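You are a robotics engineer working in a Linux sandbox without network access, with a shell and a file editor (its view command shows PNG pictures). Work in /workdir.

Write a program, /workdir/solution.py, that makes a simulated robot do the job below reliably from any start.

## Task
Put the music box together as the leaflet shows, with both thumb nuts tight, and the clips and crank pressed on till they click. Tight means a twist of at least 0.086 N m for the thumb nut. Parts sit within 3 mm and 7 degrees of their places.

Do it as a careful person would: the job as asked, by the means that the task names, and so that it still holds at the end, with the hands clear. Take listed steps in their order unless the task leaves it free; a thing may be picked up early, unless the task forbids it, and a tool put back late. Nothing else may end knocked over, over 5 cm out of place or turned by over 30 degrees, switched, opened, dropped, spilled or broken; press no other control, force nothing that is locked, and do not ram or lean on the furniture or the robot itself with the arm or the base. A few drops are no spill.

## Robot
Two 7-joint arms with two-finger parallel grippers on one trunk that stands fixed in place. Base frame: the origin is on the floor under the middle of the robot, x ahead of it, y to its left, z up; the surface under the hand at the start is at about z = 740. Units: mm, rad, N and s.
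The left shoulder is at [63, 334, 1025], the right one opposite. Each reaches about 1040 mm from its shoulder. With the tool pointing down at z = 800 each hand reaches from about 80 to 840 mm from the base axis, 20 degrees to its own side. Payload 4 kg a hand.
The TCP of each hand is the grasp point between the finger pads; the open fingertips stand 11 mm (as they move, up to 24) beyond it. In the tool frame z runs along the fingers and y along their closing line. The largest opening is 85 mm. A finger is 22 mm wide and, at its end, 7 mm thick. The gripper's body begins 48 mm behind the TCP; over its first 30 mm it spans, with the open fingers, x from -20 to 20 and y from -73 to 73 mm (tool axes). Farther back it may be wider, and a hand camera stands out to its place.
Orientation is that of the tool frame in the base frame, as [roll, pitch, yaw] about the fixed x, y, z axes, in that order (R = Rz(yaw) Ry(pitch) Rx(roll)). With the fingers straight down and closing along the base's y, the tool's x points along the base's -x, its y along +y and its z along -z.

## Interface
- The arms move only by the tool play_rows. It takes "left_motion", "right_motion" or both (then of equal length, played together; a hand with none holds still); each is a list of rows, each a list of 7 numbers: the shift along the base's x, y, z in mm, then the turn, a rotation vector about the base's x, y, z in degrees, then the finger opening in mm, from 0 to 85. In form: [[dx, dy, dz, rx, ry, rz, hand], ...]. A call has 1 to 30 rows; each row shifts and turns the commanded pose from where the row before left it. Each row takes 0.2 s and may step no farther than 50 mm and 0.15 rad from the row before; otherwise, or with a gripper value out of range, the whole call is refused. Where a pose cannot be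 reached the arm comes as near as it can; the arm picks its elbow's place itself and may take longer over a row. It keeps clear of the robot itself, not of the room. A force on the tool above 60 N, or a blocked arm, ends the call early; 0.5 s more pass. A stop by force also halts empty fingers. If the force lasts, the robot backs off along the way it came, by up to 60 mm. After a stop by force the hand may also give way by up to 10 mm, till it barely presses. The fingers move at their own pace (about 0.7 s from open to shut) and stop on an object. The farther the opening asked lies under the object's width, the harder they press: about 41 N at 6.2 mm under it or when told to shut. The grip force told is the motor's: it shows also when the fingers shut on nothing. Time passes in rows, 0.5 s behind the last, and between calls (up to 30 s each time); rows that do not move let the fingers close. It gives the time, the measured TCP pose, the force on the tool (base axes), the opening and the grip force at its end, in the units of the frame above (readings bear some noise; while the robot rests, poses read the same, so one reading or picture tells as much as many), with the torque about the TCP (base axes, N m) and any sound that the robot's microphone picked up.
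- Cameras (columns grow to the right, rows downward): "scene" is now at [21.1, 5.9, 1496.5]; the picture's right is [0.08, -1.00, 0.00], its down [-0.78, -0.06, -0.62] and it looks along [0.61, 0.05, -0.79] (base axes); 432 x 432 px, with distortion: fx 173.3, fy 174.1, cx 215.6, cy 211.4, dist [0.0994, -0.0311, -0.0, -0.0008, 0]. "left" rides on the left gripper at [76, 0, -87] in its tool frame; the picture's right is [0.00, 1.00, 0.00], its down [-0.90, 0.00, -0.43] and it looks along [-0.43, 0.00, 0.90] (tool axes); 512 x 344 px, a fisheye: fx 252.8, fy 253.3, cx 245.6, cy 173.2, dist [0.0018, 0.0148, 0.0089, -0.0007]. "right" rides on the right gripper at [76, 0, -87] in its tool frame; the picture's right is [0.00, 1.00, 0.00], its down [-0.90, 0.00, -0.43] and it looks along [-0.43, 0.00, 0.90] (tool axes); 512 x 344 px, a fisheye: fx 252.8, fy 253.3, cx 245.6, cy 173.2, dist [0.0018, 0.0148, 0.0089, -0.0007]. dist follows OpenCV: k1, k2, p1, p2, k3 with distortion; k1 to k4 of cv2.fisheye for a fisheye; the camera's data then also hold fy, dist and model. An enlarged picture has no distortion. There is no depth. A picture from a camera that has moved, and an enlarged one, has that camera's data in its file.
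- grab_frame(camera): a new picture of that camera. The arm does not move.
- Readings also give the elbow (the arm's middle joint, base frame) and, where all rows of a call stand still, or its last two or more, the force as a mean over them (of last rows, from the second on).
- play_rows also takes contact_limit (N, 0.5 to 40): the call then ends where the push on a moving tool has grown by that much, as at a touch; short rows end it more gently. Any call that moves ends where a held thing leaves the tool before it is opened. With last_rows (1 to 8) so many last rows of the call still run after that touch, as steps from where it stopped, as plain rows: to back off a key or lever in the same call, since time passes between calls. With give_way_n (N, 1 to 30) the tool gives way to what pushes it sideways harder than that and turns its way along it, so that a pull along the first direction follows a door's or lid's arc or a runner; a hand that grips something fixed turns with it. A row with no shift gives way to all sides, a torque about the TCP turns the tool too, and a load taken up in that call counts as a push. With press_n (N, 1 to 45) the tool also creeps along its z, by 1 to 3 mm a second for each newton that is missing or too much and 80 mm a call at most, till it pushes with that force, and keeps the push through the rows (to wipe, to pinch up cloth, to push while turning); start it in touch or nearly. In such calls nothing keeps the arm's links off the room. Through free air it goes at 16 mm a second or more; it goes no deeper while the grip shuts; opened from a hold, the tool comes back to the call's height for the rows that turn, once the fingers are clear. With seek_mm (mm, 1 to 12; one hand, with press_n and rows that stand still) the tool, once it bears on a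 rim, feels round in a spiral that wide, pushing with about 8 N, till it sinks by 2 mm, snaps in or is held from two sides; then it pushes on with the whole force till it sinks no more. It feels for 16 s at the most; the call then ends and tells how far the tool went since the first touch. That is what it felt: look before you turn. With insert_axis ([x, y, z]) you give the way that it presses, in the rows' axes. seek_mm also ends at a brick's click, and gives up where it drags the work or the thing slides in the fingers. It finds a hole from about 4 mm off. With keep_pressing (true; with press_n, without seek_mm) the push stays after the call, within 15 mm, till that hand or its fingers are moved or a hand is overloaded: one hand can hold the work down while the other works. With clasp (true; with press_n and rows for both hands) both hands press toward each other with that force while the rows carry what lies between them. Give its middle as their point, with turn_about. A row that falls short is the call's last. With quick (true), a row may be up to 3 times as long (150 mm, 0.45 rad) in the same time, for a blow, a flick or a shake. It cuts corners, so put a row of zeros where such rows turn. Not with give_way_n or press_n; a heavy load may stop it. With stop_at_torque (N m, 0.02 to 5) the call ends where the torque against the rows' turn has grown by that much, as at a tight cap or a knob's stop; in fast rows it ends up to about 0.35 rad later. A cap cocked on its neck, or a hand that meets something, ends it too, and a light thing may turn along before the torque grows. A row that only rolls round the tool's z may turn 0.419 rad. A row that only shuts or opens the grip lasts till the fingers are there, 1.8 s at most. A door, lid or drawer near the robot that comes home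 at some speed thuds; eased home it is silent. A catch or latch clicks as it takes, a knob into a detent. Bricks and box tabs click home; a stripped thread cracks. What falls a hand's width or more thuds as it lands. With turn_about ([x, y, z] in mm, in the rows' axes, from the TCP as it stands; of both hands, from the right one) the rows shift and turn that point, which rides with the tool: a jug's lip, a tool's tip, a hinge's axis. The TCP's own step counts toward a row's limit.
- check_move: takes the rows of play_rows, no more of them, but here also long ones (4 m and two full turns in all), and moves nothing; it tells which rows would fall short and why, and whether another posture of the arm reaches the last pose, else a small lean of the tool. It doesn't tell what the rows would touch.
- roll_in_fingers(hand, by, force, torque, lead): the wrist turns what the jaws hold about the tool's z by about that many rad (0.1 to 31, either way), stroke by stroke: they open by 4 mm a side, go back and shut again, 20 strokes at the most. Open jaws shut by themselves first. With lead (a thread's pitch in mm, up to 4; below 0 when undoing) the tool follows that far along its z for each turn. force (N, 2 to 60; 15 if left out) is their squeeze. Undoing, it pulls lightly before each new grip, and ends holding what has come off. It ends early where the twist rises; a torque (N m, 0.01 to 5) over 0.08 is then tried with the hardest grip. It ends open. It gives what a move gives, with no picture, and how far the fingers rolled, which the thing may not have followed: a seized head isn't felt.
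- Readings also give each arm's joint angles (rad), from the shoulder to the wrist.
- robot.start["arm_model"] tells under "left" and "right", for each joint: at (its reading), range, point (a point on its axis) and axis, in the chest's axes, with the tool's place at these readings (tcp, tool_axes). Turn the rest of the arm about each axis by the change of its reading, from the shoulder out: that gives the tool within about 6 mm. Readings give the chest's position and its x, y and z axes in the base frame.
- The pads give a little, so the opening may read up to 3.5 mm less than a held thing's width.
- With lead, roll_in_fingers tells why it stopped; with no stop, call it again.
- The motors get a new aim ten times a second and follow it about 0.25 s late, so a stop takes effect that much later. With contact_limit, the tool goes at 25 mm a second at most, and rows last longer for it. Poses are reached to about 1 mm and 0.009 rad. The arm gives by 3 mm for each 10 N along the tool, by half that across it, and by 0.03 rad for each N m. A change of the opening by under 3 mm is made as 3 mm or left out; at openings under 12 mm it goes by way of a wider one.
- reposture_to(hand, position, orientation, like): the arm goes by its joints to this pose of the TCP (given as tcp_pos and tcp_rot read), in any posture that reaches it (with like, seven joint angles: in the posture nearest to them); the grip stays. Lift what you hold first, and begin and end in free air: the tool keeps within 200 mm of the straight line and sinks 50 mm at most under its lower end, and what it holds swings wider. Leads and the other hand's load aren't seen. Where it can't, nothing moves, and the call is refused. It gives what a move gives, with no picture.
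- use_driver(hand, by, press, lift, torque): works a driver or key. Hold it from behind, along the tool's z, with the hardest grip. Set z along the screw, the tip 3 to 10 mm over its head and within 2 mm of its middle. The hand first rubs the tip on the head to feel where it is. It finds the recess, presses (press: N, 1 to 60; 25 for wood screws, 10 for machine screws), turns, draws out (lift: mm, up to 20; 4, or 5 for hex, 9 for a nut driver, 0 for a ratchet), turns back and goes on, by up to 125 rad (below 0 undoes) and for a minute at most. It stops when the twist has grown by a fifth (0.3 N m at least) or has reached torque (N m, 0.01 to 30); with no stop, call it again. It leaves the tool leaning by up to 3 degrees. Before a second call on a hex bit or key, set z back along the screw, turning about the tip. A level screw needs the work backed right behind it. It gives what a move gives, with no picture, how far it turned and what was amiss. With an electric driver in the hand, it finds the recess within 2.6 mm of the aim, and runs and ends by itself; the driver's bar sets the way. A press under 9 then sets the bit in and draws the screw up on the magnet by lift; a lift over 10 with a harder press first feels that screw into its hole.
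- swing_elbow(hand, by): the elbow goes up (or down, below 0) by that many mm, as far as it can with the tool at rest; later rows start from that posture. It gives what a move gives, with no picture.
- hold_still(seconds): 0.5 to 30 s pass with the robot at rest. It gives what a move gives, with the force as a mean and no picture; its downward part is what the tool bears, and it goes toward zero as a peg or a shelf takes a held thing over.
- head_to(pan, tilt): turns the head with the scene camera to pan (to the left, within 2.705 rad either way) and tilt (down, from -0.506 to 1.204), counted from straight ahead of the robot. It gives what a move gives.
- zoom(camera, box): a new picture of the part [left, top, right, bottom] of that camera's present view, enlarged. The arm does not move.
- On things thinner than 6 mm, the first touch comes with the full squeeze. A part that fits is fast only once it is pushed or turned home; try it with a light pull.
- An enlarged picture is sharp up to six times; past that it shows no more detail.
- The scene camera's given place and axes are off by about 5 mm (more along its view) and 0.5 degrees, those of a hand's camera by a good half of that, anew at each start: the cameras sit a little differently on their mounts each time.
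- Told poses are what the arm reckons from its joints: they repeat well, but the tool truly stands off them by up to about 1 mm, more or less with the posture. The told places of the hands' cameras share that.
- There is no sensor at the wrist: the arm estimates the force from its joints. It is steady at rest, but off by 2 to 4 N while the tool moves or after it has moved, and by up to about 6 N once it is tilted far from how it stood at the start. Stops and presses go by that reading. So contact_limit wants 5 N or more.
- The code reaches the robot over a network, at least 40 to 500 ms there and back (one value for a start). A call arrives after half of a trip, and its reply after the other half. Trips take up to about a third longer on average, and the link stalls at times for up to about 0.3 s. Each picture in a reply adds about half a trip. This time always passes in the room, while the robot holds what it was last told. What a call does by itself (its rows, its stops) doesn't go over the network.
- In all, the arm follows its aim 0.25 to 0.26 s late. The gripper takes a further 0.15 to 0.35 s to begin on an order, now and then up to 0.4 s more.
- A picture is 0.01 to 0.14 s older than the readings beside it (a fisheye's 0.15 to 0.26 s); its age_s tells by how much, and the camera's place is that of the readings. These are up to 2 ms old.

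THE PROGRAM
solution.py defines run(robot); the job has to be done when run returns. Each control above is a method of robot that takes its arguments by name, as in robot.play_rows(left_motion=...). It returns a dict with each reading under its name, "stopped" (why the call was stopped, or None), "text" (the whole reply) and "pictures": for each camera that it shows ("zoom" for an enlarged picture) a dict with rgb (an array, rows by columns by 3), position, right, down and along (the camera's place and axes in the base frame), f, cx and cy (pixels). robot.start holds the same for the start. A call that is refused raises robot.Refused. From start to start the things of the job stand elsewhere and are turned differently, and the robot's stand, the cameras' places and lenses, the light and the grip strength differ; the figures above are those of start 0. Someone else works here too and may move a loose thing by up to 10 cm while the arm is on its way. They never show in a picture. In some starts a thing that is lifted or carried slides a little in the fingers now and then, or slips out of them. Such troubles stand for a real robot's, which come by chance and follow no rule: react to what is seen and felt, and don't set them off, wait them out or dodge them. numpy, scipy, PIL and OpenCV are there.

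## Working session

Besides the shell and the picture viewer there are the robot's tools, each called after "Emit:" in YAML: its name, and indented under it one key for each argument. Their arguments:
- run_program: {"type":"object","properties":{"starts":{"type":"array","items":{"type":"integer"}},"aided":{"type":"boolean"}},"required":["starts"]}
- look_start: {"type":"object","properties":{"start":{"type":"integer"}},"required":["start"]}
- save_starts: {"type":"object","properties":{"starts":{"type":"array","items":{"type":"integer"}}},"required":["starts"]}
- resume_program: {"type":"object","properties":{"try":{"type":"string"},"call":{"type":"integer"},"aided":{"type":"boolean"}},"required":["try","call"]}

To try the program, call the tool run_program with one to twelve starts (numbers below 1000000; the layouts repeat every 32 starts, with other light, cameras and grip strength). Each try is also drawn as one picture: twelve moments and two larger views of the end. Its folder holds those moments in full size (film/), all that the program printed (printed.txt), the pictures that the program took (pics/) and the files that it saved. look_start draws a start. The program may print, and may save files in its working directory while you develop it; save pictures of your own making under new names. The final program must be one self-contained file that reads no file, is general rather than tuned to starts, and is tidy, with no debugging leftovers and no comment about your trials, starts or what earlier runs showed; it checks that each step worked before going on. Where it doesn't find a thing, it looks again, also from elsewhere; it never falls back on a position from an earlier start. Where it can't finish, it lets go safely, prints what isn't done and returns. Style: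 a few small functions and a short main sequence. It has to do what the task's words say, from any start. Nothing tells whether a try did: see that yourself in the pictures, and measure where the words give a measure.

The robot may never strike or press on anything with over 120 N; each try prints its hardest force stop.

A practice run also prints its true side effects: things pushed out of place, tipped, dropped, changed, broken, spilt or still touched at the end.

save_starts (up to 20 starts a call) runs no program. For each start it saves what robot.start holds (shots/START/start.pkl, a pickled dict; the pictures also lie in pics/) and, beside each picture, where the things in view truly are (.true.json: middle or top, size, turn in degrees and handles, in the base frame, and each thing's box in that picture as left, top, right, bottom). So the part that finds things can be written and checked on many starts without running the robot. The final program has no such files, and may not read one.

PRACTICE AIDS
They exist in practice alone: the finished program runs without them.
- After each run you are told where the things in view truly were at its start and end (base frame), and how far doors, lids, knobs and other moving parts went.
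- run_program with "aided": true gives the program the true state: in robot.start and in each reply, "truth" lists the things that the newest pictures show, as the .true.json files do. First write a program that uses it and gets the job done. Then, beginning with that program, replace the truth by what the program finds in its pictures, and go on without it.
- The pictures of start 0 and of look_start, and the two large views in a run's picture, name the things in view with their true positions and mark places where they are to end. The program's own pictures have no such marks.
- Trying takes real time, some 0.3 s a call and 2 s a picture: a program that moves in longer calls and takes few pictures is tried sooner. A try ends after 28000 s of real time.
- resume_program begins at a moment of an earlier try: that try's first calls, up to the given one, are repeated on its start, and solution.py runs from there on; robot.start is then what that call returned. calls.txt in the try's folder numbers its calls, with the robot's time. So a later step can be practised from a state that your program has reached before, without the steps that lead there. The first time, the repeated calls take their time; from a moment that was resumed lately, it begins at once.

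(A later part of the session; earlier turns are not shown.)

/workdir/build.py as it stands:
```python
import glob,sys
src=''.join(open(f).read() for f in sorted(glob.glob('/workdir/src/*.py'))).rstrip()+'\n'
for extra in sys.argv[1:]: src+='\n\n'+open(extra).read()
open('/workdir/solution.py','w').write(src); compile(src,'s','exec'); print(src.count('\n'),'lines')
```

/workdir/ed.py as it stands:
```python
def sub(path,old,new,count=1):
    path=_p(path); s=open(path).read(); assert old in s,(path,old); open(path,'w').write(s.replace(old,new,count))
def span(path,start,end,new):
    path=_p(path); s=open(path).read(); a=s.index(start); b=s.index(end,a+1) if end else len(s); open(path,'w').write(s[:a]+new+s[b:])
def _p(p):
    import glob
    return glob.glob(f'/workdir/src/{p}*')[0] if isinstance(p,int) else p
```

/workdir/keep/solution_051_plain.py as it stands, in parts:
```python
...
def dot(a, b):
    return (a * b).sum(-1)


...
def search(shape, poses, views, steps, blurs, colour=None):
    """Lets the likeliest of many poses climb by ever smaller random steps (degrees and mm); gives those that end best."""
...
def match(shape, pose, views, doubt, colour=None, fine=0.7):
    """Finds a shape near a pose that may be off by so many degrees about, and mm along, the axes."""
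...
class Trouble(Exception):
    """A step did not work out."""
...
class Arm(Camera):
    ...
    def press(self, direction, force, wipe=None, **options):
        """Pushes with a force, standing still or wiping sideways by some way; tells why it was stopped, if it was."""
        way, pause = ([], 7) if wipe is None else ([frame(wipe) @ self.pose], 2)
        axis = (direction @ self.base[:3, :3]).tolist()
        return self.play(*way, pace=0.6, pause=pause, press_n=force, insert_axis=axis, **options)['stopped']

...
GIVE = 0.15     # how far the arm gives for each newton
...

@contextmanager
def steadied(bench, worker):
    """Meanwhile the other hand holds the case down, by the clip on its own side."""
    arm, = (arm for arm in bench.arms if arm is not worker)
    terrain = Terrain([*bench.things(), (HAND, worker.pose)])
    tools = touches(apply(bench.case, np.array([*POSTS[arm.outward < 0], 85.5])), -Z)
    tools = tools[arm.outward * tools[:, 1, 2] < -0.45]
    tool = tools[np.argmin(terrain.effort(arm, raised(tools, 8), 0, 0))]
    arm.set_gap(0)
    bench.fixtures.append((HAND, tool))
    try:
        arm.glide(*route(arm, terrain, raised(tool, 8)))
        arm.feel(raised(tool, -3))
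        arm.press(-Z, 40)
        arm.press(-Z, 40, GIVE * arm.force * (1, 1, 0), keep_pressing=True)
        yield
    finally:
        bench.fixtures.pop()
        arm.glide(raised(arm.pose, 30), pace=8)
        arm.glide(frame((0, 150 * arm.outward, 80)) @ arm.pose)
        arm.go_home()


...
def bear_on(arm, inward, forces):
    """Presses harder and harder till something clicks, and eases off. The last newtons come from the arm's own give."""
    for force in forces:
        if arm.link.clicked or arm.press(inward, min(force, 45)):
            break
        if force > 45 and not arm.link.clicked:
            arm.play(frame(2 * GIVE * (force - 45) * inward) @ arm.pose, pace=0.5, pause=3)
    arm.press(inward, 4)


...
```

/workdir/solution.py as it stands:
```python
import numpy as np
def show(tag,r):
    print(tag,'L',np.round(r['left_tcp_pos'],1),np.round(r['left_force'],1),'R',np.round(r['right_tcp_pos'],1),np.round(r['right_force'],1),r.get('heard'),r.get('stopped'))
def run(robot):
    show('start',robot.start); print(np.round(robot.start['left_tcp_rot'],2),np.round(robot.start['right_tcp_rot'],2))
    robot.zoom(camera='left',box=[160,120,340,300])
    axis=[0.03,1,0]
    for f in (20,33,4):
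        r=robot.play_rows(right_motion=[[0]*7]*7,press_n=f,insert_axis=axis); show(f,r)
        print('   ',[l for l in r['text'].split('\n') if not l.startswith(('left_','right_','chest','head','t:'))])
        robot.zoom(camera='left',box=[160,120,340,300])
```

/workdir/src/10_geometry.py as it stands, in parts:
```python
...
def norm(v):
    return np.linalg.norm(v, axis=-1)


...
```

Emit:
resume_program:
  try: "052_start152"
  call: 459
  aided: true

```text
start 152: the program ran to its end; ended at 1530 s after 7 calls; force stops 0; side effects: music cylinder is still touched; music crank is still touched; picture: runs/053_start152/film.png
truly, at the start (base frame, mm): pin cylinder middle [806.0, 178.0, 772.0], turned -2.0 degrees; comb block middle [529.0, -161.0, 758.0], turned -136.0 degrees; steel comb middle [619.0, 94.0, 759.0], turned -92.0 degrees; flywheel middle [552.0, -244.0, 767.0], turned 10.0 degrees; trinket drawer middle [589.0, -486.0, 766.0], turned -175.0 degrees; clear cover middle [765.0, -500.0, 789.0], turned -143.0 degrees; bearing clip middle [678.0, 72.0, 754.0], turned 149.0 degrees; bearing clip middle [607.0, 171.0, 754.0], turned -42.0 degrees; thumb nut middle [540.0, 277.0, 751.0], turned 86.0 degrees; thumb nut middle [722.0, 314.0, 750.0], turned 5.0 degrees; crank middle [611.0, -364.0, 763.0], turned -150.0 degrees; music box work board middle [694.0, -119.0, 758.0], turned -92.0 degrees; music box case middle [739.0, -121.0, 789.0], turned -92.0 degrees
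truly, at the end (base frame, mm): pin cylinder middle [757.0, -110.0, 818.0], turned 178.0 degrees; comb block middle [706.0, -84.0, 804.0], turned 89.0 degrees; steel comb middle [717.0, -84.0, 817.0], turned -91.0 degrees; flywheel middle [716.0, -7.0, 813.0], turned -80.0 degrees; trinket drawer middle [696.0, -76.0, 769.0], turned -91.0 degrees; clear cover middle [767.0, -501.0, 789.0], turned -143.0 degrees; bearing clip middle [760.0, -27.0, 825.0], turned 88.0 degrees; bearing clip middle [757.0, -139.0, 825.0], turned -90.0 degrees; thumb nut middle [707.0, -60.0, 827.0], turned -8.0 degrees; thumb nut middle [706.0, -108.0, 827.0], turned -174.0 degrees; crank middle [755.0, -209.0, 806.0], turned -2.0 degrees; music box case middle [741.0, -77.0, 789.0], turned -91.0 degrees; music box work board middle [695.0, -120.0, 758.0], turned -92.0 degrees; music box leaflet middle [1045.0, -180.0, 873.0], turned -107.0 degrees
start L [757.2 -66.1 857.7] [ 0.  -1.8 -3.5] R [ 750.5 -279.2  827.2] [-1.9 -3.2  0.3] None stopped in row 5 (right hand): the force on the tool changed by as much as was asked; the commanded pose now lies on the row's line, as far along as the tool got
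[-3.12 -0.82 -1.12] [-3.14 -0.78  1.52]
20 L [758.  -64.6 857.8] [-0.3  0.5 -3.4] R [ 753.1 -267.8  827.7] [ -0.8 -15.8  -1.2] None None
    ["right joints allow a turn about the tool's z of: [5.061, -1.571]", 'stops so far: 1']
33 L [757.4 -66.2 858.4] [-2.2 -1.9 -1.5] R [ 753.  -231.5  827.3] [ 1.3 -3.9 -0.5] snap None
    ["right joints allow a turn about the tool's z of: [5.061, -1.571]", 'heard: snap', 'stops so far: 1']
4 L [757.2 -66.1 858.3] [-2.  -1.6 -0.5] R [ 752.9 -231.5  827.2] [ 1.  -4.2 -0.6] None None
    ["right joints allow a turn about the tool's z of: [5.061, -1.571]", 'stops so far: 1']
```

```bash
cd /workdir && cp keep/solution_051_plain.py solution.py; sed -n 425,460p runs/052_start152/calls.txt | awk '{printf "%s +%.1f %s; ",$1,$2-t,substr($4,1,4); t=$2}'; echo; for r in runs/050_start*; do grep -B2 -A0 "keep_pressing" $r/log.txt | tail -3 | sed -E "s/'insert_axis': \[[^]]*\]//; s/ +/ /g; s/ g0.*dj/ dj/" | cut -c1-135; done
```

```text
425 +1441.8 zoom; 426 +2.2 play; 427 +0.2 zoom; 428 +0.4 zoom; 429 +7.2 play; 430 +6.7 play; 431 +1.3 play; 432 +0.3 zoom; 433 +1.7 play; 434 +3.5 play; 435 +1.9 play; 436 +3.6 play; 437 +0.2 zoom; 438 +6.2 play; 439 +0.2 zoom; 440 +1.1 zoom; 441 +4.1 play; 442 +6.2 play; 443 +2.1 play; 444 +2.2 play; 445 +2.8 play; 446 +0.3 zoom; 447 +1.0 zoom; 448 +1.9 play; 449 +0.3 zoom; 450 +1.1 zoom; 451 +1.7 play; 452 +2.5 play; 453 +1.7 play; 454 +3.8 play; 455 +2.0 play; 456 +1.7 play; 457 +3.6 play; 458 +2.7 play; 459 +1.6 play; 460 +2.1 play; 
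541 l play n7 d[ -0.97 0.12 -10.65] -> [ 19.2 52.21 112.16] F[-2.8 1. 5.7] dj0.02 {'contact_limit': 7} 
542 l play n7 d[0. 0. 0.] -> [ 19.1 52.21 111.66] F[-15.3 7. 40.7] dj0.02 {'press_n': 40, } 
543 l play n7 d[-2.29 1.05 -0. ] -> [ 18.9 52.31 111.66] F[-9.5 4.4 40.4] dj0.02 {'press_n': 40, , 'keep_pressing': True} 
502 l play n7 d[ -0.84 1.05 -11.23] -> [ 17.81 55.01 111.55] F[0.1 0.8 1.9] dj0.02 {'contact_limit': 7} 
503 l play n7 d[0. 0. 0.] -> [ 17.41 55.22 110.85] F[-15.9 9.3 38.7] dj0.01 {'press_n': 40, } 
504 l play n7 d[-2.39 1.4 0. ] -> [ 17.32 55.33 110.85] F[-10.8 6. 39.3] dj0.01 {'press_n': 40, , 'keep_pressing': True} 
409 l play n7 d[ -0.61 -0.97 -10.67] -> [ 11.14 57.5 109.85] F[1.6 0.1 3.8] dj0.22 {'contact_limit': 7} 
410 l play n7 d[0. 0. 0.] -> [ 10.93 57.69 109.35] F[-13.2 11. 40.1] dj0.28 {'press_n': 40, } 
411 l play n7 d[-1.98 1.65 -0. ] -> [ 10.93 57.69 109.25] F[-9.6 8.1 40.3] dj0.29 {'press_n': 40, , 'keep_pressing': True} 
631 l play n7 d[ -1.63 -0.79 -11.75] -> [ 12.41 56.67 110.13] F[-1.7 0.2 5. ] dj0.16 {'contact_limit': 7} 
632 l play n7 d[0. 0. 0.] -> [ 12.23 57.35 108.93] F[-16.1 7.7 39.8] dj0.19 {'press_n': 40, } 
633 l play n7 d[-2.42 1.15 0. ] -> [ 12.24 57.25 108.93] F[-12.9 6.8 40. ] dj0.19 {'press_n': 40, , 'keep_pressing': True} 
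674 l play n7 d[ 0.49 -0.27 -10.96] -> [ 19.13 54.47 112.47] F[-0.2 1.1 6. ] dj0.04 {'contact_limit': 7} 
675 l play n7 d[0. 0. 0.] -> [ 19.05 54.78 111.67] F[-11.7 5.5 40.9] dj0.04 {'press_n': 40, } 
676 l play n6 d[-1.75 0.82 -0. ] -> [ 18.95 54.79 111.67] F[-8.2 5.1 39.6] dj0.04 {'press_n': 40, , 'keep_pressing': True} 
428 l play n7 d[ 0.69 -1.16 -10.88] -> [ 19.47 51.45 111.3 ] F[ 0.3 -0.6 2.8] dj0.02 {'contact_limit': 7} 
429 l play n7 d[0. 0. 0.] -> [ 19.37 51.55 110.8 ] F[-13.9 7.3 39.8] dj0.03 {'press_n': 40, } 
430 l play n6 d[-2.09 1.1 0. ] -> [ 19.27 51.56 110.8 ] F[-10.5 5.3 39.6] dj0.04 {'press_n': 40, , 'keep_pressing': True} 
417 l play n7 d[ 1.25 1.24 -11.17] -> [ 19.08 54.64 110.49] F[-1.1 1.2 2.6] dj0.01 {'contact_limit': 7} 
418 l play n7 d[0. 0. 0.] -> [ 18.96 55.03 109.99] F[-16.1 8.3 40. ] dj0.01 {'press_n': 40, } 
419 l play n7 d[-2.41 1.25 -0. ] -> [ 18.96 55.03 109.99] F[-12.8 6.7 40.3] dj0.01 {'press_n': 40, , 'keep_pressing': True} 
550 l play n7 d[ 0.05 0.38 -10.28] -> [ 17.84 60.64 110.56] F[-2.3 2.6 5.8] dj0.11 {'contact_limit': 7} 
551 l play n7 d[0. 0. 0.] -> [ 17.84 60.74 109.86] F[-15.6 12.7 39.3] dj0.12 {'press_n': 40, } 
552 l play n8 d[-2.34 1.91 0. ] -> [ 17.74 60.74 109.76] F[-10.1 8.7 39.2] dj0.13 {'press_n': 40, , 'keep_pressing': True} 
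445 l play n7 d[ -0.86 0.33 -10.73] -> [ 16.23 51.39 111.35] F[1.1 0.4 4.2] dj0.09 {'contact_limit': 7} 
446 l play n7 d[0. 0. 0.] -> [ 16.23 51.59 110.65] F[-11.3 9.4 40.7] dj0.09 {'press_n': 40, } 
447 l play n6 d[-1.69 1.41 -0. ] -> [ 16.13 51.69 110.65] F[-7.5 5.7 39.2] dj0.10 {'press_n': 40, , 'keep_pressing': True} 
424 l play n7 d[ 0.93 -0.12 -10.84] -> [ 19.11 52.95 112.16] F[-3. 3.3 3.2] dj0.01 {'contact_limit': 7} 
425 l play n7 d[0. 0. 0.] -> [ 18.92 53.06 111.16] F[-17.1 9.2 41.1] dj0.02 {'press_n': 40, } 
426 l play n7 d[-2.57 1.38 0. ] -> [ 18.92 53.06 111.16] F[-13. 7.6 39.7] dj0.02 {'press_n': 40, , 'keep_pressing': True} 
406 l play n6 d[ 0.45 0.74 -9.87] -> [ 17.42 52.87 111.68] F[-1.3 0.2 2. ] dj0.06 {'contact_limit': 7} 
407 l play n7 d[0. 0. 0.] -> [ 17.52 52.77 111.18] F[-14.7 10.2 39.7] dj0.06 {'press_n': 40, } 
408 l play n7 d[-2.2 1.53 -0. ] -> [ 17.52 52.77 111.18] F[-12.8 8.6 39.7] dj0.06 {'press_n': 40, , 'keep_pressing': True} 
419 l play n6 d[ 0.76 0.59 -9.68] -> [ 10.45 50.8 111.49] F[-2.9 -0.6 2.6] dj0.02 {'contact_limit': 7} 
420 l play n7 d[0. 0. 0.] -> [ 10.34 51. 110.99] F[-17.4 6.2 39. ] dj0.01 {'press_n': 40, } 
421 l play n7 d[-2.61 0.93 -0. ] -> [ 10.25 50.8 110.99] F[-13.7 4.8 39.9] dj0.01 {'press_n': 40, , 'keep_pressing': True} 
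```

```bash
cd /workdir && cat > solution.py <<'E'
import numpy as np
def show(tag,r):
    print(tag,'L',np.round(r['left_tcp_pos'],1),np.round(r['left_force'],1),'R',np.round(r['right_tcp_pos'],1),np.round(r['right_force'],1),r.get('heard'),r.get('stopped'))
    x=[l for l in r['text'].split('\n') if not l.startswith(('left_','right_','chest','head','t:','stops so')) and 'joints allow' not in l]
    if x: print('    ',x)
def run(robot):
    print(np.round(robot.start['left_joint angles'],2),robot.start['left_elbow'])
    down=[0,0,-1]
    r=robot.play_rows(left_motion=[[0]*7]*7,press_n=40,insert_axis=down); show('p40',r)
    w=0.15*np.array(r['left_force'])*(1,1,0); n=int(np.linalg.norm(w)/.6)+1
    r=robot.play_rows(left_motion=[[*(w/n),0,0,0,0]]*n+[[0]*7]*2,press_n=40,insert_axis=down,keep_pressing=True); show('keep',r)
    r=robot.play_rows(right_motion=[[0,-1,0,0,0,0,0]]*3); show('right',r)
    if r['left_force'][2]<20:
        r=robot.play_rows(left_motion=[[0]*7]*7,press_n=33,insert_axis=down,keep_pressing=True); show('keep33',r)
    r=robot.play_rows(right_motion=[[0,2,0,0,0,0,0]]*5,contact_limit=7); show('feel',r)
    for f in (20,33,4):
        r=robot.play_rows(right_motion=[[0]*7]*7,press_n=f,insert_axis=[0.03,1,0]); show(f,r)
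E
```

```text
(no output)
```

Emit:
resume_program:
  try: "052_start152"
  call: 459
  aided: true

```text
start 152: the program ran to its end; ended at 1539 s after 8 calls; force stops 0; side effects: music clip1 is still touched; music crank is still touched; picture: runs/054_start152/film.png
truly, at the start (base frame, mm): pin cylinder middle [806.0, 178.0, 772.0], turned -2.0 degrees; comb block middle [529.0, -161.0, 758.0], turned -136.0 degrees; steel comb middle [619.0, 94.0, 759.0], turned -92.0 degrees; flywheel middle [552.0, -244.0, 767.0], turned 10.0 degrees; trinket drawer middle [589.0, -486.0, 766.0], turned -175.0 degrees; clear cover middle [765.0, -500.0, 789.0], turned -143.0 degrees; bearing clip middle [678.0, 72.0, 754.0], turned 149.0 degrees; bearing clip middle [607.0, 171.0, 754.0], turned -42.0 degrees; thumb nut middle [540.0, 277.0, 751.0], turned 86.0 degrees; thumb nut middle [722.0, 314.0, 750.0], turned 5.0 degrees; crank middle [611.0, -364.0, 763.0], turned -150.0 degrees; music box work board middle [694.0, -119.0, 758.0], turned -92.0 degrees; music box case middle [739.0, -121.0, 789.0], turned -92.0 degrees
truly, at the end (base frame, mm): pin cylinder middle [757.0, -157.0, 818.0], turned 177.0 degrees; comb block middle [707.0, -129.0, 804.0], turned 87.0 degrees; steel comb middle [718.0, -130.0, 817.0], turned -93.0 degrees; flywheel middle [719.0, -53.0, 813.0], turned -81.0 degrees; trinket drawer middle [698.0, -121.0, 769.0], turned -93.0 degrees; clear cover middle [767.0, -501.0, 789.0], turned -143.0 degrees; bearing clip middle [762.0, -74.0, 825.0], turned 87.0 degrees; bearing clip middle [756.0, -186.0, 825.0], turned -92.0 degrees; thumb nut middle [708.0, -105.0, 827.0], turned -10.0 degrees; thumb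 nut middle [706.0, -153.0, 827.0], turned -176.0 degrees; crank middle [752.0, -256.0, 806.0], turned -3.0 degrees; music box case middle [742.0, -123.0, 789.0], turned -93.0 degrees; music box work board middle [696.0, -120.0, 758.0], turned -93.0 degrees; music box leaflet middle [1045.0, -180.0, 873.0], turned -107.0 degrees
[ 0.06  1.12 -0.6   1.11 -0.17  0.42  1.05] [436.1, 313.1, 1212.1]
p40 L [757.  -65.8 856.7] [-18.3   9.6  36.3] R [ 749.7 -279.6  828.2] [-1.6 -3.8 -0.7] None None
keep L [757.3 -65.3 857.2] [-2.7 -0.4 -0.3] R [ 750.5 -279.5  827.5] [ 0.1 -2.3 -1.5] None stopped in row 8 (left hand): the arm was blocked; the commanded pose is now the measured one
     ['stopped in row 8 (left hand): the arm was blocked; the commanded pose is now the measured one']
right L [757.8 -65.7 857.1] [-2.7 -0.3 -0.4] R [ 751.3 -282.2  827. ] [-0.7 -1.3 -0.4] None None
keep33 L [757.4 -65.5 856.3] [-17.1   8.7  32.1] R [ 750.  -281.9  828.3] [-0.8 -1.9 -0.7] None None
feel L [757.6 -65.5 856.3] [-17.    8.5  32. ] R [ 751.  -279.6  829. ] [-1.5 -3.5 -0.9] None stopped in row 5 (right hand): the force on the tool changed by as much as was asked; the commanded pose now lies on the row's line, as far along as the tool got
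     ["stopped in row 5 (right hand): the force on the tool changed by as much as was asked; the commanded pose now lies on the row's line, as far along as the tool got"]
20 L [757.8 -65.5 856.3] [-16.7   8.6  32.2] R [ 751.4 -279.   829.2] [ -4.2 -19.5   2. ] None None
33 L [758.2 -64.9 856.3] [-17.2  10.2  32.6] R [ 751.6 -277.1  830.2] [ -7.9 -32.1   5.1] snap None
     ['heard: snap']
4 L [758.5 -64.9 856.3] [-16.9   9.7  32.4] R [ 750.  -278.1  829.2] [ 0.3 -5.1  0.7] None None
```

```bash
cd /workdir && python3 - <<'E'
from ed import *
sub(70,"""@contextmanager
def steadied(bench, worker):""",'''def bear_down(arm):
    """Has a hand that touches the case keep it pressed on the mat, more lightly if the arm balks at the full force."""
    arm.press(-Z, 40)
    for force, wipe in ((40, GIVE * arm.force * (1, 1, 0)), (33, None), (27, None), (21, None)):
        if not arm.press(-Z, force, wipe, keep_pressing=True) and arm.force[2] > force - 10:
            return
    arm.shunned.append(arm.pose)
    raise Trouble('the case is not held down')


@contextmanager
def steadied(bench, worker):''')
sub(70,"""        arm.press(-Z, 40)
        arm.press(-Z, 40, GIVE * arm.force * (1, 1, 0), keep_pressing=True)
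        yield""","""        bear_down(arm)
        yield""")
sub(70,'''    """Presses harder and harder till something clicks, and eases off. The last newtons come from the arm's own give."""
    for force in forces:
        if arm.link.clicked or arm.press(inward, min(force, 45)):
            break
''','''    """Presses harder and harder till something clicks or slides, and eases off. The last newtons come from the arm's own give."""
    start = arm.pose
    for force in forces:
        if arm.link.clicked or arm.press(inward, min(force, 45)) or dot((arm.pose - start)[:3, 3], inward) > 9:
            break
''')
E
python3 build.py && awk 'length>130' solution.py && diff solution.py keep/solution_051_plain.py; python3 - <<'E'
import re,glob,numpy as np
# how far do press sequences normally go, and what force does the hold-down read?
far=[];keep=[]
for f in glob.glob('/workdir/runs/*/log.txt'):
    last={};start={}
    for l in open(f):
        if l.startswith('====='): step=l.split()[-3]
        m=re.match(r'(\d+) ([lr]) (\w+) n(\d+) d\[(.*?)\] -> \[(.*?)\] F\[(.*?)\]',l)
        if not m: continue
        p=np.array(m[6].split(),float); pr=re.search(r"press_n': (\d+)",l)
        if 'keep_pressing' in l: keep.append((float(m[7].split()[2]),'stopped' in l))
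        if pr and pr[1] in('16','24','20','33','45'):
            start.setdefault(m[2],last[m[2]]); far.append((round(np.linalg.norm(p-start[m[2]]),1),step,pr[1],f[14:26],'heard' in l))
        else: start.pop(m[2],None)
        last[m[2]]=p
print(len(far),sorted(far)[-6:]); print(len(keep),sorted(keep)[:6])
E
```

```text
1918 lines
1573,1582d1572
< def bear_down(arm):
<     """Has a hand that touches the case keep it pressed on the mat, more lightly if the arm balks at the full force."""
<     arm.press(-Z, 40)
<     for force, wipe in ((40, GIVE * arm.force * (1, 1, 0)), (33, None), (27, None), (21, None)):
<         if not arm.press(-Z, force, wipe, keep_pressing=True) and arm.force[2] > force - 10:
<             return
<     arm.shunned.append(arm.pose)
<     raise Trouble('the case is not held down')
< 
< 
1596c1586,1587
<         bear_down(arm)
---
>         arm.press(-Z, 40)
>         arm.press(-Z, 40, GIVE * arm.force * (1, 1, 0), keep_pressing=True)
1664,1665c1655
<     """Presses harder and harder till something clicks or slides, and eases off. The last newtons come from the arm's own give."""
<     start = arm.pose
---
>     """Presses harder and harder till something clicks, and eases off. The last newtons come from the arm's own give."""
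1667c1657
<         if arm.link.clicked or arm.press(inward, min(force, 45)) or dot((arm.pose - start)[:3, 3], inward) > 9:
---
>         if arm.link.clicked or arm.press(inward, min(force, 45)):Traceback (most recent call last):
  File "<stdin>", line 7, in <module>
IndexError: list index out of range
```

```bash
cd /workdir && python3 - <<'E'
import re,glob,numpy as np
far=[];keep=[]
for f in glob.glob('/workdir/runs/*/log.txt'):
    last={};start={}
    for l in open(f):
        if l.startswith('====='): step=l[6:24]
        m=re.match(r'(\d+) ([lr]) (\w+) n(\d+) d\[(.*?)\] -> \[(.*?)\] F\[(.*?)\]',l)
        if not m: continue
        p=np.array(m[6].split(),float); pr=re.search(r"press_n': (\d+)",l)
        if 'keep_pressing' in l: keep.append((float(m[7].split()[2]),'stopped' in l,f[14:26]))
        if pr and pr[1] in('16','24','20','33','45') and m[2] in last:
            start.setdefault(m[2],last[m[2]]); far.append((round(float(np.linalg.norm(p-start[m[2]])),1),step,pr[1],f[14:26],'heard' in l))
        else: start.pop(m[2],None)
        last[m[2]]=p
print(len(far),sorted(far)[-6:]); print(len(keep),sorted(keep)[:6])
E
python3 -c "import solution"
```

```text
854 [(26.5, 'fill crank t 1573.', '45', '020_start17/', False), (27.2, 'fill crank t 1536.', '45', '021_start45/', False), (27.3, 'fill crank t 1438.', '33', '014_start14/', False), (30.2, 'fill crank t 1438.', '33', '014_start14/', False), (31.2, 'fill crank t 1438.', '33', '014_start14/', False), (54.9, 'crank\n', '45', '011_start0/l', False)]
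212 [(37.6, False, '020_start44/'), (38.4, False, '014_start3/l'), (38.8, False, '014_start3/l'), (38.8, False, '017_start13/'), (38.8, False, '049_start110'), (38.8, False, '049_start153')]
```

```bash
cd /workdir && python3 - <<'E'
import re,glob,numpy as np
far=[]
for f in glob.glob('/workdir/runs/*/log.txt'):
    last={};start={}
    if int(f[14:17])<30: continue
    for l in open(f):
        if l.startswith('====='): step=l[11:18]
        m=re.match(r'(\d+) ([lr]) (\w+) n(\d+) d\[(.*?)\] -> \[(.*?)\] F\[(.*?)\]',l)
        if not m: continue
        p=np.array(m[6].split(),float); pr=re.search(r"press_n': (\d+)",l)
        if pr and pr[1] in('16','24','20','33','45') and m[2] in last:
            start.setdefault(m[2],last[m[2]]); far.append((round(float(np.linalg.norm(p-start[m[2]])),1),step,pr[1],f[14:26],'heard' in l))
        else: start.pop(m[2],None)
        last[m[2]]=p
print(len(far),sorted(far)[-8:])
E
```

```text
281 [(9.1, 'crank t', '45', '049_start116', True), (10.1, 'crank t', '45', '046_start98/', True), (10.2, 'crank t', '45', '050_start122', True), (10.3, 'bearing', '45', '049_start111', False), (10.3, 'crank t', '45', '050_start119', True), (11.9, 'crank t', '45', '049_start99/', True), (12.8, 'crank t', '45', '046_start103', True), (13.5, 'crank t', '45', '046_start107', True)]
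```

```bash
cd /workdir && python3 - <<'E'
import re,glob,numpy as np
far={}
for f in glob.glob('/workdir/runs/*/log.txt'):
    last={};start={}
    if int(f[14:17])<30: continue
    for l in open(f):
        m=re.match(r'(\d+) ([lr]) (\w+) n(\d+) d\[(.*?)\] -> \[(.*?)\] F\[(.*?)\]',l)
        if not m: continue
        p=np.array(m[6].split(),float); pr=re.search(r"press_n': (\d+)",l)
        if pr and pr[1] in('16','24','20','33','45') and m[2] in last:
            ax=np.array(eval(re.search(r"insert_axis': (\[.*?\])",l)[1]))
            start.setdefault(m[2],last[m[2]]); far.setdefault(pr[1],[]).append(round(float((p-start[m[2]])@ax),1))
        else: start.pop(m[2],None)
        last[m[2]]=p
for k in sorted(far): print(k,len(far[k]),sorted(far[k])[-5:])
E
```

```text
16 79 [2.6, 2.7, 3.0, 3.0, 3.1]
20 64 [2.0, 2.0, 2.0, 2.0, 2.1]
24 63 [3.4, 3.4, 3.5, 3.6, 3.6]
33 49 [2.7, 2.8, 3.1, 3.2, 3.9]
45 26 [6.6, 6.6, 7.2, 9.8, 10.0]
```

Emit:
run_program:
  starts: [152,160,161,162,164,165,166,167,169,170,171,184]

```text
start 152: the program ran to its end; ended at 1644 s after 512 calls; force stops 0; side effects: none; picture: runs/055_start152/film.png
truly, at the start (base frame, mm): pin cylinder middle [806.0, 178.0, 772.0], turned -2.0 degrees; comb block middle [529.0, -161.0, 758.0], turned -136.0 degrees; steel comb middle [619.0, 94.0, 759.0], turned -92.0 degrees; flywheel middle [552.0, -244.0, 767.0], turned 10.0 degrees; trinket drawer middle [589.0, -486.0, 766.0], turned -175.0 degrees; clear cover middle [765.0, -500.0, 789.0], turned -143.0 degrees; bearing clip middle [678.0, 72.0, 754.0], turned 149.0 degrees; bearing clip middle [607.0, 171.0, 754.0], turned -42.0 degrees; thumb nut middle [540.0, 277.0, 751.0], turned 86.0 degrees; thumb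 nut middle [722.0, 314.0, 750.0], turned 5.0 degrees; crank middle [611.0, -364.0, 763.0], turned -150.0 degrees; music box work board middle [694.0, -119.0, 758.0], turned -92.0 degrees; music box case middle [739.0, -121.0, 789.0], turned -92.0 degrees
truly, at the end (base frame, mm): pin cylinder middle [759.0, -159.0, 818.0], turned 175.0 degrees; comb block middle [709.0, -130.0, 804.0], turned 87.0 degrees; steel comb middle [720.0, -131.0, 817.0], turned -94.0 degrees; flywheel middle [723.0, -55.0, 813.0], turned -52.0 degrees; trinket drawer middle [700.0, -122.0, 769.0], turned -94.0 degrees; clear cover middle [744.0, -125.0, 828.0], turned -95.0 degrees; bearing clip middle [757.0, -189.0, 825.0], turned -94.0 degrees; bearing clip middle [765.0, -77.0, 825.0], turned 85.0 degrees; thumb nut middle [711.0, -107.0, 827.0], turned 13.0 degrees; thumb nut middle [707.0, -155.0, 827.0], turned -33.0 degrees; crank middle [751.0, -259.0, 806.0], turned -4.0 degrees
The music box is put together.

start 160: the program ran to its end; ended at 1765 s after 524 calls; force stops 0; side effects: none; picture: runs/055_start160/film.png
truly, at the start (base frame, mm): pin cylinder middle [675.0, 388.0, 772.0], turned 5.0 degrees; comb block middle [500.0, 132.0, 758.0], turned 115.0 degrees; steel comb middle [500.0, 282.0, 759.0], turned -85.0 degrees; flywheel middle [460.0, -65.0, 767.0], turned -6.0 degrees; trinket drawer middle [503.0, -315.0, 764.0], turned -47.0 degrees; clear cover middle [715.0, -191.0, 789.0], turned 52.0 degrees; bearing clip middle [758.0, 312.0, 746.0], turned 167.0 degrees; bearing clip middle [499.0, 397.0, 754.0], turned 124.0 degrees; thumb nut middle [523.0, 479.0, 755.0], turned 147.0 degrees; thumb nut middle [426.0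, 167.0, 752.0], turned -135.0 degrees; crank middle [581.0, -188.0, 763.0], turned 55.0 degrees; music box case middle [645.0, 83.0, 789.0], turned -85.0 degrees; music box work board middle [600.0, 79.0, 758.0], turned -85.0 degrees
truly, at the end (base frame, mm): pin cylinder middle [674.0, 57.0, 818.0], turned 5.0 degrees; comb block middle [620.0, 78.0, 804.0], turned 96.0 degrees; steel comb middle [631.0, 78.0, 817.0], turned -86.0 degrees; flywheel middle [622.0, 154.0, 813.0], turned -131.0 degrees; trinket drawer middle [609.0, 85.0, 769.0], turned -85.0 degrees; clear cover middle [654.0, 88.0, 828.0], turned -86.0 degrees; bearing clip middle [676.0, 28.0, 825.0], turned -85.0 degrees; bearing clip middle [667.0, 139.0, 825.0], turned 94.0 degrees; thumb nut middle [618.0, 101.0, 827.0], turned 96.0 degrees; thumb nut middle [622.0, 53.0, 827.0], turned -35.0 degrees; crank middle [683.0, -42.0, 806.0], turned 5.0 degrees
Trying again: the flywheel is no longer where it was.
The music box is put together.

start 161: the program ran to its end; ended at 1577 s after 554 calls; force stops 0; side effects: none; picture: runs/055_start161/film.png
truly, at the start (base frame, mm): pin cylinder middle [670.0, 202.0, 772.0], turned 0.0 degrees; comb block middle [473.0, 290.0, 758.0], turned 126.0 degrees; steel comb middle [487.0, 110.0, 759.0], turned -90.0 degrees; flywheel middle [496.0, -252.0, 767.0], turned -117.0 degrees; trinket drawer middle [478.0, -497.0, 764.0], turned 28.0 degrees; clear cover middle [664.0, -464.0, 789.0], turned 97.0 degrees; bearing clip middle [738.0, -5.0, 752.0], turned 0.0 degrees; bearing clip middle [540.0, 43.0, 754.0], turned 16.0 degrees; thumb nut middle [535.0, 236.0, 755.0], turned -146.0 degrees; thumb nut middle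 [594.0, 36.0, 755.0], turned 89.0 degrees; crank middle [564.0, -408.0, 763.0], turned 47.0 degrees; music box case middle [617.0, -99.0, 789.0], turned -90.0 degrees; music box work board middle [572.0, -100.0, 758.0], turned -90.0 degrees
truly, at the end (base frame, mm): pin cylinder middle [637.0, -134.0, 818.0], turned 0.0 degrees; comb block middle [585.0, -110.0, 804.0], turned -90.0 degrees; steel comb middle [596.0, -109.0, 817.0], turned -90.0 degrees; flywheel middle [593.0, -33.0, 813.0], turned 121.0 degrees; trinket drawer middle [575.0, -101.0, 769.0], turned -90.0 degrees; clear cover middle [619.0, -101.0, 828.0], turned -90.0 degrees; bearing clip middle [637.0, -163.0, 825.0], turned -90.0 degrees; bearing clip middle [637.0, -51.0, 825.0], turned 90.0 degrees; thumb nut middle [585.0, -133.0, 827.0], turned -168.0 degrees; thumb nut middle [585.0, -85.0, 827.0], turned -21.0 degrees; crank middle [637.0, -233.0, 806.0], turned 0.0 degrees
Trying again: the flywheel is no longer where it was.
Trying again: the right arm was stopped in row 20 (right hand): the held thing left the tool; the commanded pose is now the measured one.
The music box is put together.

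start 162: the program ran to its end; ended at 1536 s after 479 calls; force stops 0; side effects: none; picture: runs/055_start162/film.png
truly, at the start (base frame, mm): pin cylinder middle [762.0, 317.0, 772.0], turned -2.0 degrees; comb block middle [515.0, 311.0, 758.0], turned 60.0 degrees; steel comb middle [576.0, 232.0, 759.0], turned -92.0 degrees; flywheel middle [512.0, -3.0, 767.0], turned 22.0 degrees; trinket drawer middle [521.0, -332.0, 765.0], turned -136.0 degrees; clear cover middle [800.0, -330.0, 788.0], turned -63.0 degrees; bearing clip middle [528.0, 451.0, 751.0], turned 88.0 degrees; bearing clip middle [811.0, 239.0, 754.0], turned 55.0 degrees; thumb nut middle [579.0, 164.0, 755.0], turned 5.0 degrees; thumb nut middle [527.0, 109.0, 755.0], turned -81.0 degrees; crank middle [654.0, -260.0, 763.0], turned -5.0 degrees; music box case middle [697.0, 18.0, 789.0], turned -92.0 degrees; music box work board middle [652.0, 19.0, 758.0], turned -92.0 degrees
truly, at the end (base frame, mm): pin cylinder middle [712.0, -17.0, 818.0], turned 177.0 degrees; comb block middle [662.0, 10.0, 804.0], turned 87.0 degrees; steel comb middle [674.0, 10.0, 817.0], turned -93.0 degrees; flywheel middle [674.0, 87.0, 813.0], turned 83.0 degrees; trinket drawer middle [652.0, 19.0, 769.0], turned -93.0 degrees; clear cover middle [696.0, 18.0, 828.0], turned -93.0 degrees; bearing clip middle [717.0, 66.0, 825.0], turned 87.0 degrees; bearing clip middle [711.0, -46.0, 825.0], turned -93.0 degrees; thumb nut middle [661.0, -13.0, 827.0], turned 49.0 degrees; thumb nut middle [663.0, 35.0, 827.0], turned 149.0 degrees; crank middle [706.0, -116.0, 806.0], turned -3.0 degrees
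The music box is put together.

start 164: the program ran to its end; ended at 1530 s after 505 calls; force stops 0; side effects: none; picture: runs/055_start164/film.png
truly, at the start (base frame, mm): pin cylinder middle [642.0, 200.0, 772.0], turned 0.0 degrees; comb block middle [448.0, -125.0, 758.0], turned -57.0 degrees; steel comb middle [459.0, 108.0, 759.0], turned -90.0 degrees; flywheel middle [497.0, -264.0, 767.0], turned 150.0 degrees; trinket drawer middle [471.0, -510.0, 763.0], turned 41.0 degrees; clear cover middle [620.0, -391.0, 789.0], turned -90.0 degrees; bearing clip middle [592.0, 82.0, 754.0], turned -145.0 degrees; bearing clip middle [398.0, 211.0, 754.0], turned -179.0 degrees; thumb nut middle [475.0, -3.0, 755.0], turned -67.0 degrees; thumb nut middle [397.0, -22.0, 755.0], turned -155.0 degrees; crank middle [540.0, -390.0, 763.0], turned -179.0 degrees; music box case middle [589.0, -102.0, 789.0], turned -90.0 degrees; music box work board middle [544.0, -102.0, 758.0], turned -90.0 degrees
truly, at the end (base frame, mm): pin cylinder middle [609.0, -136.0, 818.0], turned 179.0 degrees; comb block middle [557.0, -110.0, 804.0], turned -90.0 degrees; steel comb middle [568.0, -111.0, 817.0], turned -90.0 degrees; flywheel middle [565.0, -34.0, 813.0], turned -106.0 degrees; trinket drawer middle [547.0, -103.0, 769.0], turned -91.0 degrees; clear cover middle [592.0, -102.0, 828.0], turned -91.0 degrees; bearing clip middle [609.0, -53.0, 825.0], turned 88.0 degrees; bearing clip middle [608.0, -165.0, 825.0], turned -90.0 degrees; thumb nut middle [557.0, -87.0, 827.0], turned -39.0 degrees; thumb nut middle [557.0, -135.0, 827.0], turned -177.0 degrees; crank middle [608.0, -235.0, 806.0], turned 0.0 degrees
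Trying again: the case is not to be seen.
The music box is put together.

start 165: the program ran to its end; ended at 1989 s after 653 calls; force stops 0; side effects: none; picture: runs/055_start165/film.png
truly, at the start (base frame, mm): pin cylinder middle [639.0, 376.0, 772.0], turned 0.0 degrees; comb block middle [381.0, 75.0, 758.0], turned -165.0 degrees; steel comb middle [456.0, 284.0, 759.0], turned -90.0 degrees; flywheel middle [710.0, 167.0, 759.0], turned 126.0 degrees; trinket drawer middle [457.0, -299.0, 767.0], turned 100.0 degrees; clear cover middle [615.0, -297.0, 789.0], turned 115.0 degrees; bearing clip middle [564.0, 201.0, 754.0], turned -79.0 degrees; bearing clip middle [405.0, 219.0, 754.0], turned -153.0 degrees; thumb nut middle [552.0, 387.0, 755.0], turned 85.0 degrees; thumb nut middle [486.0, 354.0, 755.0], turned -109.0 degrees; crank middle [447.0, -201.0, 767.0], turned -90.0 degrees; music box work board middle [540.0, 75.0, 758.0], turned -90.0 degrees; music box case middle [585.0, 75.0, 789.0], turned -90.0 degrees
truly, at the end (base frame, mm): pin cylinder middle [606.0, 42.0, 818.0], turned 0.0 degrees; comb block middle [554.0, 66.0, 804.0], turned -91.0 degrees; steel comb middle [566.0, 67.0, 817.0], turned -90.0 degrees; flywheel middle [563.0, 144.0, 813.0], turned 171.0 degrees; trinket drawer middle [544.0, 74.0, 769.0], turned -90.0 degrees; clear cover middle [588.0, 75.0, 828.0], turned -90.0 degrees; bearing clip middle [606.0, 12.0, 825.0], turned -90.0 degrees; bearing clip middle [606.0, 124.0, 825.0], turned 88.0 degrees; thumb nut middle [554.0, 91.0, 827.0], turned 112.0 degrees; thumb nut middle [554.0, 43.0, 827.0], turned -89.0 degrees; crank middle [606.0, -58.0, 806.0], turned 0.0 degrees
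Trying again: the bearing clip does not go in.
Trying again: the clear cover sits badly in the fingers.
Trying again: the right arm was stopped in row 4 (right hand): the held thing left the tool; the commanded pose is now the measured one.
The music box is put together.

start 166: the program ran to its end; ended at 1733 s after 618 calls; force stops 0; side effects: none; picture: runs/055_start166/film.png
truly, at the start (base frame, mm): pin cylinder middle [703.0, 346.0, 772.0], turned 0.0 degrees; comb block middle [546.0, 358.0, 758.0], turned -130.0 degrees; steel comb middle [520.0, 254.0, 759.0], turned -90.0 degrees; flywheel middle [429.0, 51.0, 759.0], turned -4.0 degrees; trinket drawer middle [748.0, -302.0, 761.0], turned 164.0 degrees; clear cover middle [638.0, -323.0, 789.0], turned 89.0 degrees; bearing clip middle [465.0, 327.0, 754.0], turned 111.0 degrees; bearing clip middle [716.0, 208.0, 754.0], turned -131.0 degrees; thumb nut middle [527.0, 168.0, 755.0], turned 13.0 degrees; thumb nut middle [519.0, 447.0, 755.0], turned 126.0 degrees; crank middle [474.0, -237.0, 763.0], turned -41.0 degrees; music box case middle [649.0, 44.0, 789.0], turned -90.0 degrees; music box work board middle [604.0, 44.0, 758.0], turned -90.0 degrees
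truly, at the end (base frame, mm): pin cylinder middle [667.0, 12.0, 818.0], turned 0.0 degrees; comb block middle [616.0, 37.0, 804.0], turned -90.0 degrees; steel comb middle [627.0, 37.0, 817.0], turned -90.0 degrees; flywheel middle [624.0, 115.0, 813.0], turned 10.0 degrees; trinket drawer middle [606.0, 45.0, 769.0], turned -90.0 degrees; clear cover middle [650.0, 45.0, 828.0], turned -90.0 degrees; bearing clip middle [668.0, 95.0, 825.0], turned 89.0 degrees; bearing clip middle [667.0, -17.0, 825.0], turned -89.0 degrees; thumb nut middle [616.0, 61.0, 827.0], turned 12.0 degrees; thumb nut middle [616.0, 13.0, 827.0], turned 175.0 degrees; crank middle [667.0, -87.0, 806.0], turned 0.0 degrees
Trying again: the left arm was stopped in row 14 (left hand): the held thing left the tool; the commanded pose is now the measured one.
Trying again: the fingers missed the bearing clip.
Trying again: the left arm was stopped in row 6 (left hand): the held thing left the tool; the commanded pose is now the measured one.
Trying again: the crank sits badly in the fingers.
The music box is put together.

start 167: the program ran to its end; ended at 1758 s after 606 calls; force stops 0; side effects: none; picture: runs/055_start167/film.png
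truly, at the start (base frame, mm): pin cylinder middle [658.0, 246.0, 772.0], turned -5.0 degrees; comb block middle [396.0, 112.0, 758.0], turned 89.0 degrees; steel comb middle [468.0, 171.0, 759.0], turned -95.0 degrees; flywheel middle [475.0, -276.0, 767.0], turned -20.0 degrees; trinket drawer middle [447.0, -389.0, 767.0], turned -5.0 degrees; clear cover middle [649.0, -365.0, 789.0], turned 6.0 degrees; bearing clip middle [687.0, 26.0, 754.0], turned 49.0 degrees; bearing clip middle [601.0, 390.0, 748.0], turned 69.0 degrees; thumb nut middle [395.0, 379.0, 748.0], turned -164.0 degrees; thumb nut middle [408.0, 282.0, 755.0], turned 86.0 degrees; crank middle [517.0, -361.0, 763.0], turned -157.0 degrees; music box case middle [578.0, -49.0, 789.0], turned -95.0 degrees; music box work board middle [533.0, -46.0, 758.0], turned -95.0 degrees
truly, at the end (base frame, mm): pin cylinder middle [596.0, -84.0, 818.0], turned -5.0 degrees; comb block middle [547.0, -55.0, 804.0], turned 85.0 degrees; steel comb middle [558.0, -56.0, 817.0], turned -95.0 degrees; flywheel middle [561.0, 22.0, 813.0], turned 175.0 degrees; trinket drawer middle [537.0, -45.0, 769.0], turned -95.0 degrees; clear cover middle [582.0, -50.0, 828.0], turned -95.0 degrees; bearing clip middle [604.0, -1.0, 825.0], turned 84.0 degrees; bearing clip middle [594.0, -113.0, 825.0], turned -96.0 degrees; thumb nut middle [544.0, -78.0, 827.0], turned -115.0 degrees; thumb nut middle [549.0, -31.0, 827.0], turned 132.0 degrees; crank middle [589.0, -183.0, 806.0], turned -5.0 degrees
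Trying again: the crank does not go in.
The music box is put together.

start 169: the program ran to its end; ended at 1424 s after 470 calls; force stops 0; side effects: none; picture: runs/055_start169/film.png
truly, at the start (base frame, mm): pin cylinder middle [666.0, 299.0, 772.0], turned 1.0 degrees; comb block middle [736.0, 230.0, 756.0], turned -126.0 degrees; steel comb middle [484.0, 204.0, 759.0], turned -89.0 degrees; flywheel middle [747.0, -36.0, 759.0], turned 110.0 degrees; trinket drawer middle [472.0, -410.0, 761.0], turned -141.0 degrees; clear cover middle [670.0, -353.0, 789.0], turned 108.0 degrees; bearing clip middle [420.0, 108.0, 754.0], turned -2.0 degrees; bearing clip middle [399.0, 356.0, 752.0], turned -179.0 degrees; thumb nut middle [584.0, 222.0, 755.0], turned -141.0 degrees; thumb nut middle [657.0, 176.0, 755.0], turned 157.0 degrees; crank middle [464.0, -276.0, 763.0], turned 166.0 degrees; music box case middle [617.0, -4.0, 789.0], turned -89.0 degrees; music box work board middle [572.0, -5.0, 758.0], turned -89.0 degrees
truly, at the end (base frame, mm): pin cylinder middle [638.0, -37.0, 818.0], turned 1.0 degrees; comb block middle [585.0, -12.0, 804.0], turned -89.0 degrees; steel comb middle [596.0, -13.0, 817.0], turned -89.0 degrees; flywheel middle [592.0, 65.0, 813.0], turned -175.0 degrees; trinket drawer middle [575.0, -4.0, 769.0], turned -89.0 degrees; clear cover middle [620.0, -4.0, 828.0], turned -89.0 degrees; bearing clip middle [636.0, 46.0, 825.0], turned 90.0 degrees; bearing clip middle [638.0, -66.0, 825.0], turned -89.0 degrees; thumb nut middle [585.0, -36.0, 827.0], turned -158.0 degrees; thumb nut middle [585.0, 12.0, 827.0], turned 84.0 degrees; crank middle [640.0, -136.0, 806.0], turned 1.0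 degrees
The music box is put together.

start 170: the program ran to its end; ended at 1483 s after 512 calls; force stops 0; side effects: none; picture: runs/055_start170/film.png
truly, at the start (base frame, mm): pin cylinder middle [704.0, 227.0, 772.0], turned 3.0 degrees; comb block middle [482.0, -42.0, 758.0], turned -19.0 degrees; steel comb middle [526.0, 126.0, 759.0], turned -87.0 degrees; flywheel middle [515.0, -112.0, 767.0], turned -54.0 degrees; trinket drawer middle [533.0, -508.0, 761.0], turned -127.0 degrees; clear cover middle [690.0, -401.0, 789.0], turned 60.0 degrees; bearing clip middle [439.0, 142.0, 748.0], turned 11.0 degrees; bearing clip middle [525.0, 251.0, 754.0], turned -78.0 degrees; thumb nut middle [771.0, 91.0, 755.0], turned -9.0 degrees; thumb nut middle [507.0, 47.0, 755.0], turned 123.0 degrees; crank middle [528.0, -397.0, 763.0], turned 156.0 degrees; music box case middle [666.0, -77.0, 789.0], turned -87.0 degrees; music box work board middle [621.0, -79.0, 758.0], turned -87.0 degrees
truly, at the end (base frame, mm): pin cylinder middle [689.0, -107.0, 818.0], turned 2.0 degrees; comb block middle [637.0, -83.0, 804.0], turned -89.0 degrees; steel comb middle [648.0, -83.0, 817.0], turned -89.0 degrees; flywheel middle [642.0, -7.0, 813.0], turned -116.0 degrees; trinket drawer middle [626.0, -76.0, 769.0], turned -88.0 degrees; clear cover middle [671.0, -75.0, 828.0], turned -88.0 degrees; bearing clip middle [690.0, -136.0, 825.0], turned 92.0 degrees; bearing clip middle [687.0, -24.0, 825.0], turned 91.0 degrees; thumb nut middle [637.0, -108.0, 827.0], turned 152.0 degrees; thumb nut middle [636.0, -60.0, 827.0], turned 172.0 degrees; crank middle [693.0, -207.0, 806.0], turned 2.0 degrees
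The music box is put together.

start 171: the program ran to its end; ended at 1835 s after 546 calls; force stops 0; side effects: none; picture: runs/055_start171/film.png
truly, at the start (base frame, mm): pin cylinder middle [744.0, 309.0, 772.0], turned -4.0 degrees; comb block middle [460.0, 96.0, 757.0], turned 0.0 degrees; steel comb middle [554.0, 232.0, 759.0], turned -95.0 degrees; flywheel middle [626.0, -180.0, 767.0], turned 144.0 degrees; trinket drawer middle [598.0, -309.0, 761.0], turned -97.0 degrees; clear cover middle [742.0, -324.0, 789.0], turned 57.0 degrees; bearing clip middle [614.0, 323.0, 754.0], turned -9.0 degrees; bearing clip middle [566.0, 370.0, 754.0], turned 1.0 degrees; thumb nut middle [757.0, 170.0, 755.0], turned 96.0 degrees; thumb nut middle [494.0, 56.0, 755.0], turned 84.0 degrees; crank middle [487.0, -367.0, 763.0], turned -159.0 degrees; music box case middle [666.0, 12.0, 789.0], turned -95.0 degrees; music box work board middle [621.0, 16.0, 758.0], turned -95.0 degrees
truly, at the end (base frame, mm): pin cylinder middle [691.0, -17.0, 818.0], turned -3.0 degrees; comb block middle [640.0, 11.0, 804.0], turned -93.0 degrees; steel comb middle [651.0, 10.0, 817.0], turned -93.0 degrees; flywheel middle [651.0, 87.0, 813.0], turned 101.0 degrees; trinket drawer middle [630.0, 19.0, 769.0], turned -93.0 degrees; clear cover middle [673.0, 16.0, 828.0], turned -93.0 degrees; bearing clip middle [689.0, -46.0, 825.0], turned -91.0 degrees; bearing clip middle [695.0, 66.0, 825.0], turned 87.0 degrees; thumb nut middle [638.0, -13.0, 827.0], turned 100.0 degrees; thumb nut middle [641.0, 35.0, 827.0], turned 77.0 degrees; crank middle [686.0, -116.0, 806.0], turned -3.0 degrees
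Trying again: the right arm was stopped in row 21 (right hand): the held thing left the tool; the commanded pose is now the measured one.
Trying again: the case is not to be seen.
The music box is put together.

start 184: the program ran to its end; ended at 1655 s after 524 calls; force stops 0; side effects: none; picture: runs/055_start184/film.png
truly, at the start (base frame, mm): pin cylinder middle [806.0, 178.0, 772.0], turned -2.0 degrees; comb block middle [529.0, -161.0, 758.0], turned -136.0 degrees; steel comb middle [619.0, 94.0, 759.0], turned -92.0 degrees; flywheel middle [552.0, -244.0, 767.0], turned 10.0 degrees; trinket drawer middle [589.0, -486.0, 766.0], turned -175.0 degrees; clear cover middle [765.0, -500.0, 789.0], turned -143.0 degrees; bearing clip middle [678.0, 72.0, 754.0], turned 149.0 degrees; bearing clip middle [607.0, 171.0, 754.0], turned -42.0 degrees; thumb nut middle [540.0, 277.0, 751.0], turned 86.0 degrees; thumb nut middle [722.0, 314.0, 750.0], turned 5.0 degrees; crank middle [611.0, -364.0, 763.0], turned -150.0 degrees; music box work board middle [694.0, -119.0, 758.0], turned -92.0 degrees
truly, at the end (base frame, mm): pin cylinder middle [758.0, -158.0, 818.0], turned 177.0 degrees; comb block middle [707.0, -130.0, 804.0], turned 87.0 degrees; steel comb middle [719.0, -131.0, 817.0], turned -93.0 degrees; flywheel middle [719.0, -54.0, 813.0], turned 70.0 degrees; trinket drawer middle [697.0, -122.0, 769.0], turned -93.0 degrees; clear cover middle [741.0, -124.0, 828.0], turned -93.0 degrees; bearing clip middle [756.0, -187.0, 825.0], turned -90.0 degrees; bearing clip middle [762.0, -75.0, 825.0], turned 87.0 degrees; thumb nut middle [708.0, -106.0, 827.0], turned -167.0 degrees; thumb nut middle [706.0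, -154.0, 827.0], turned 174.0 degrees; crank middle [752.0, -257.0, 806.0], turned -3.0 degrees
Trying again: the pin cylinder does not sit right.
The music box is put together.
```

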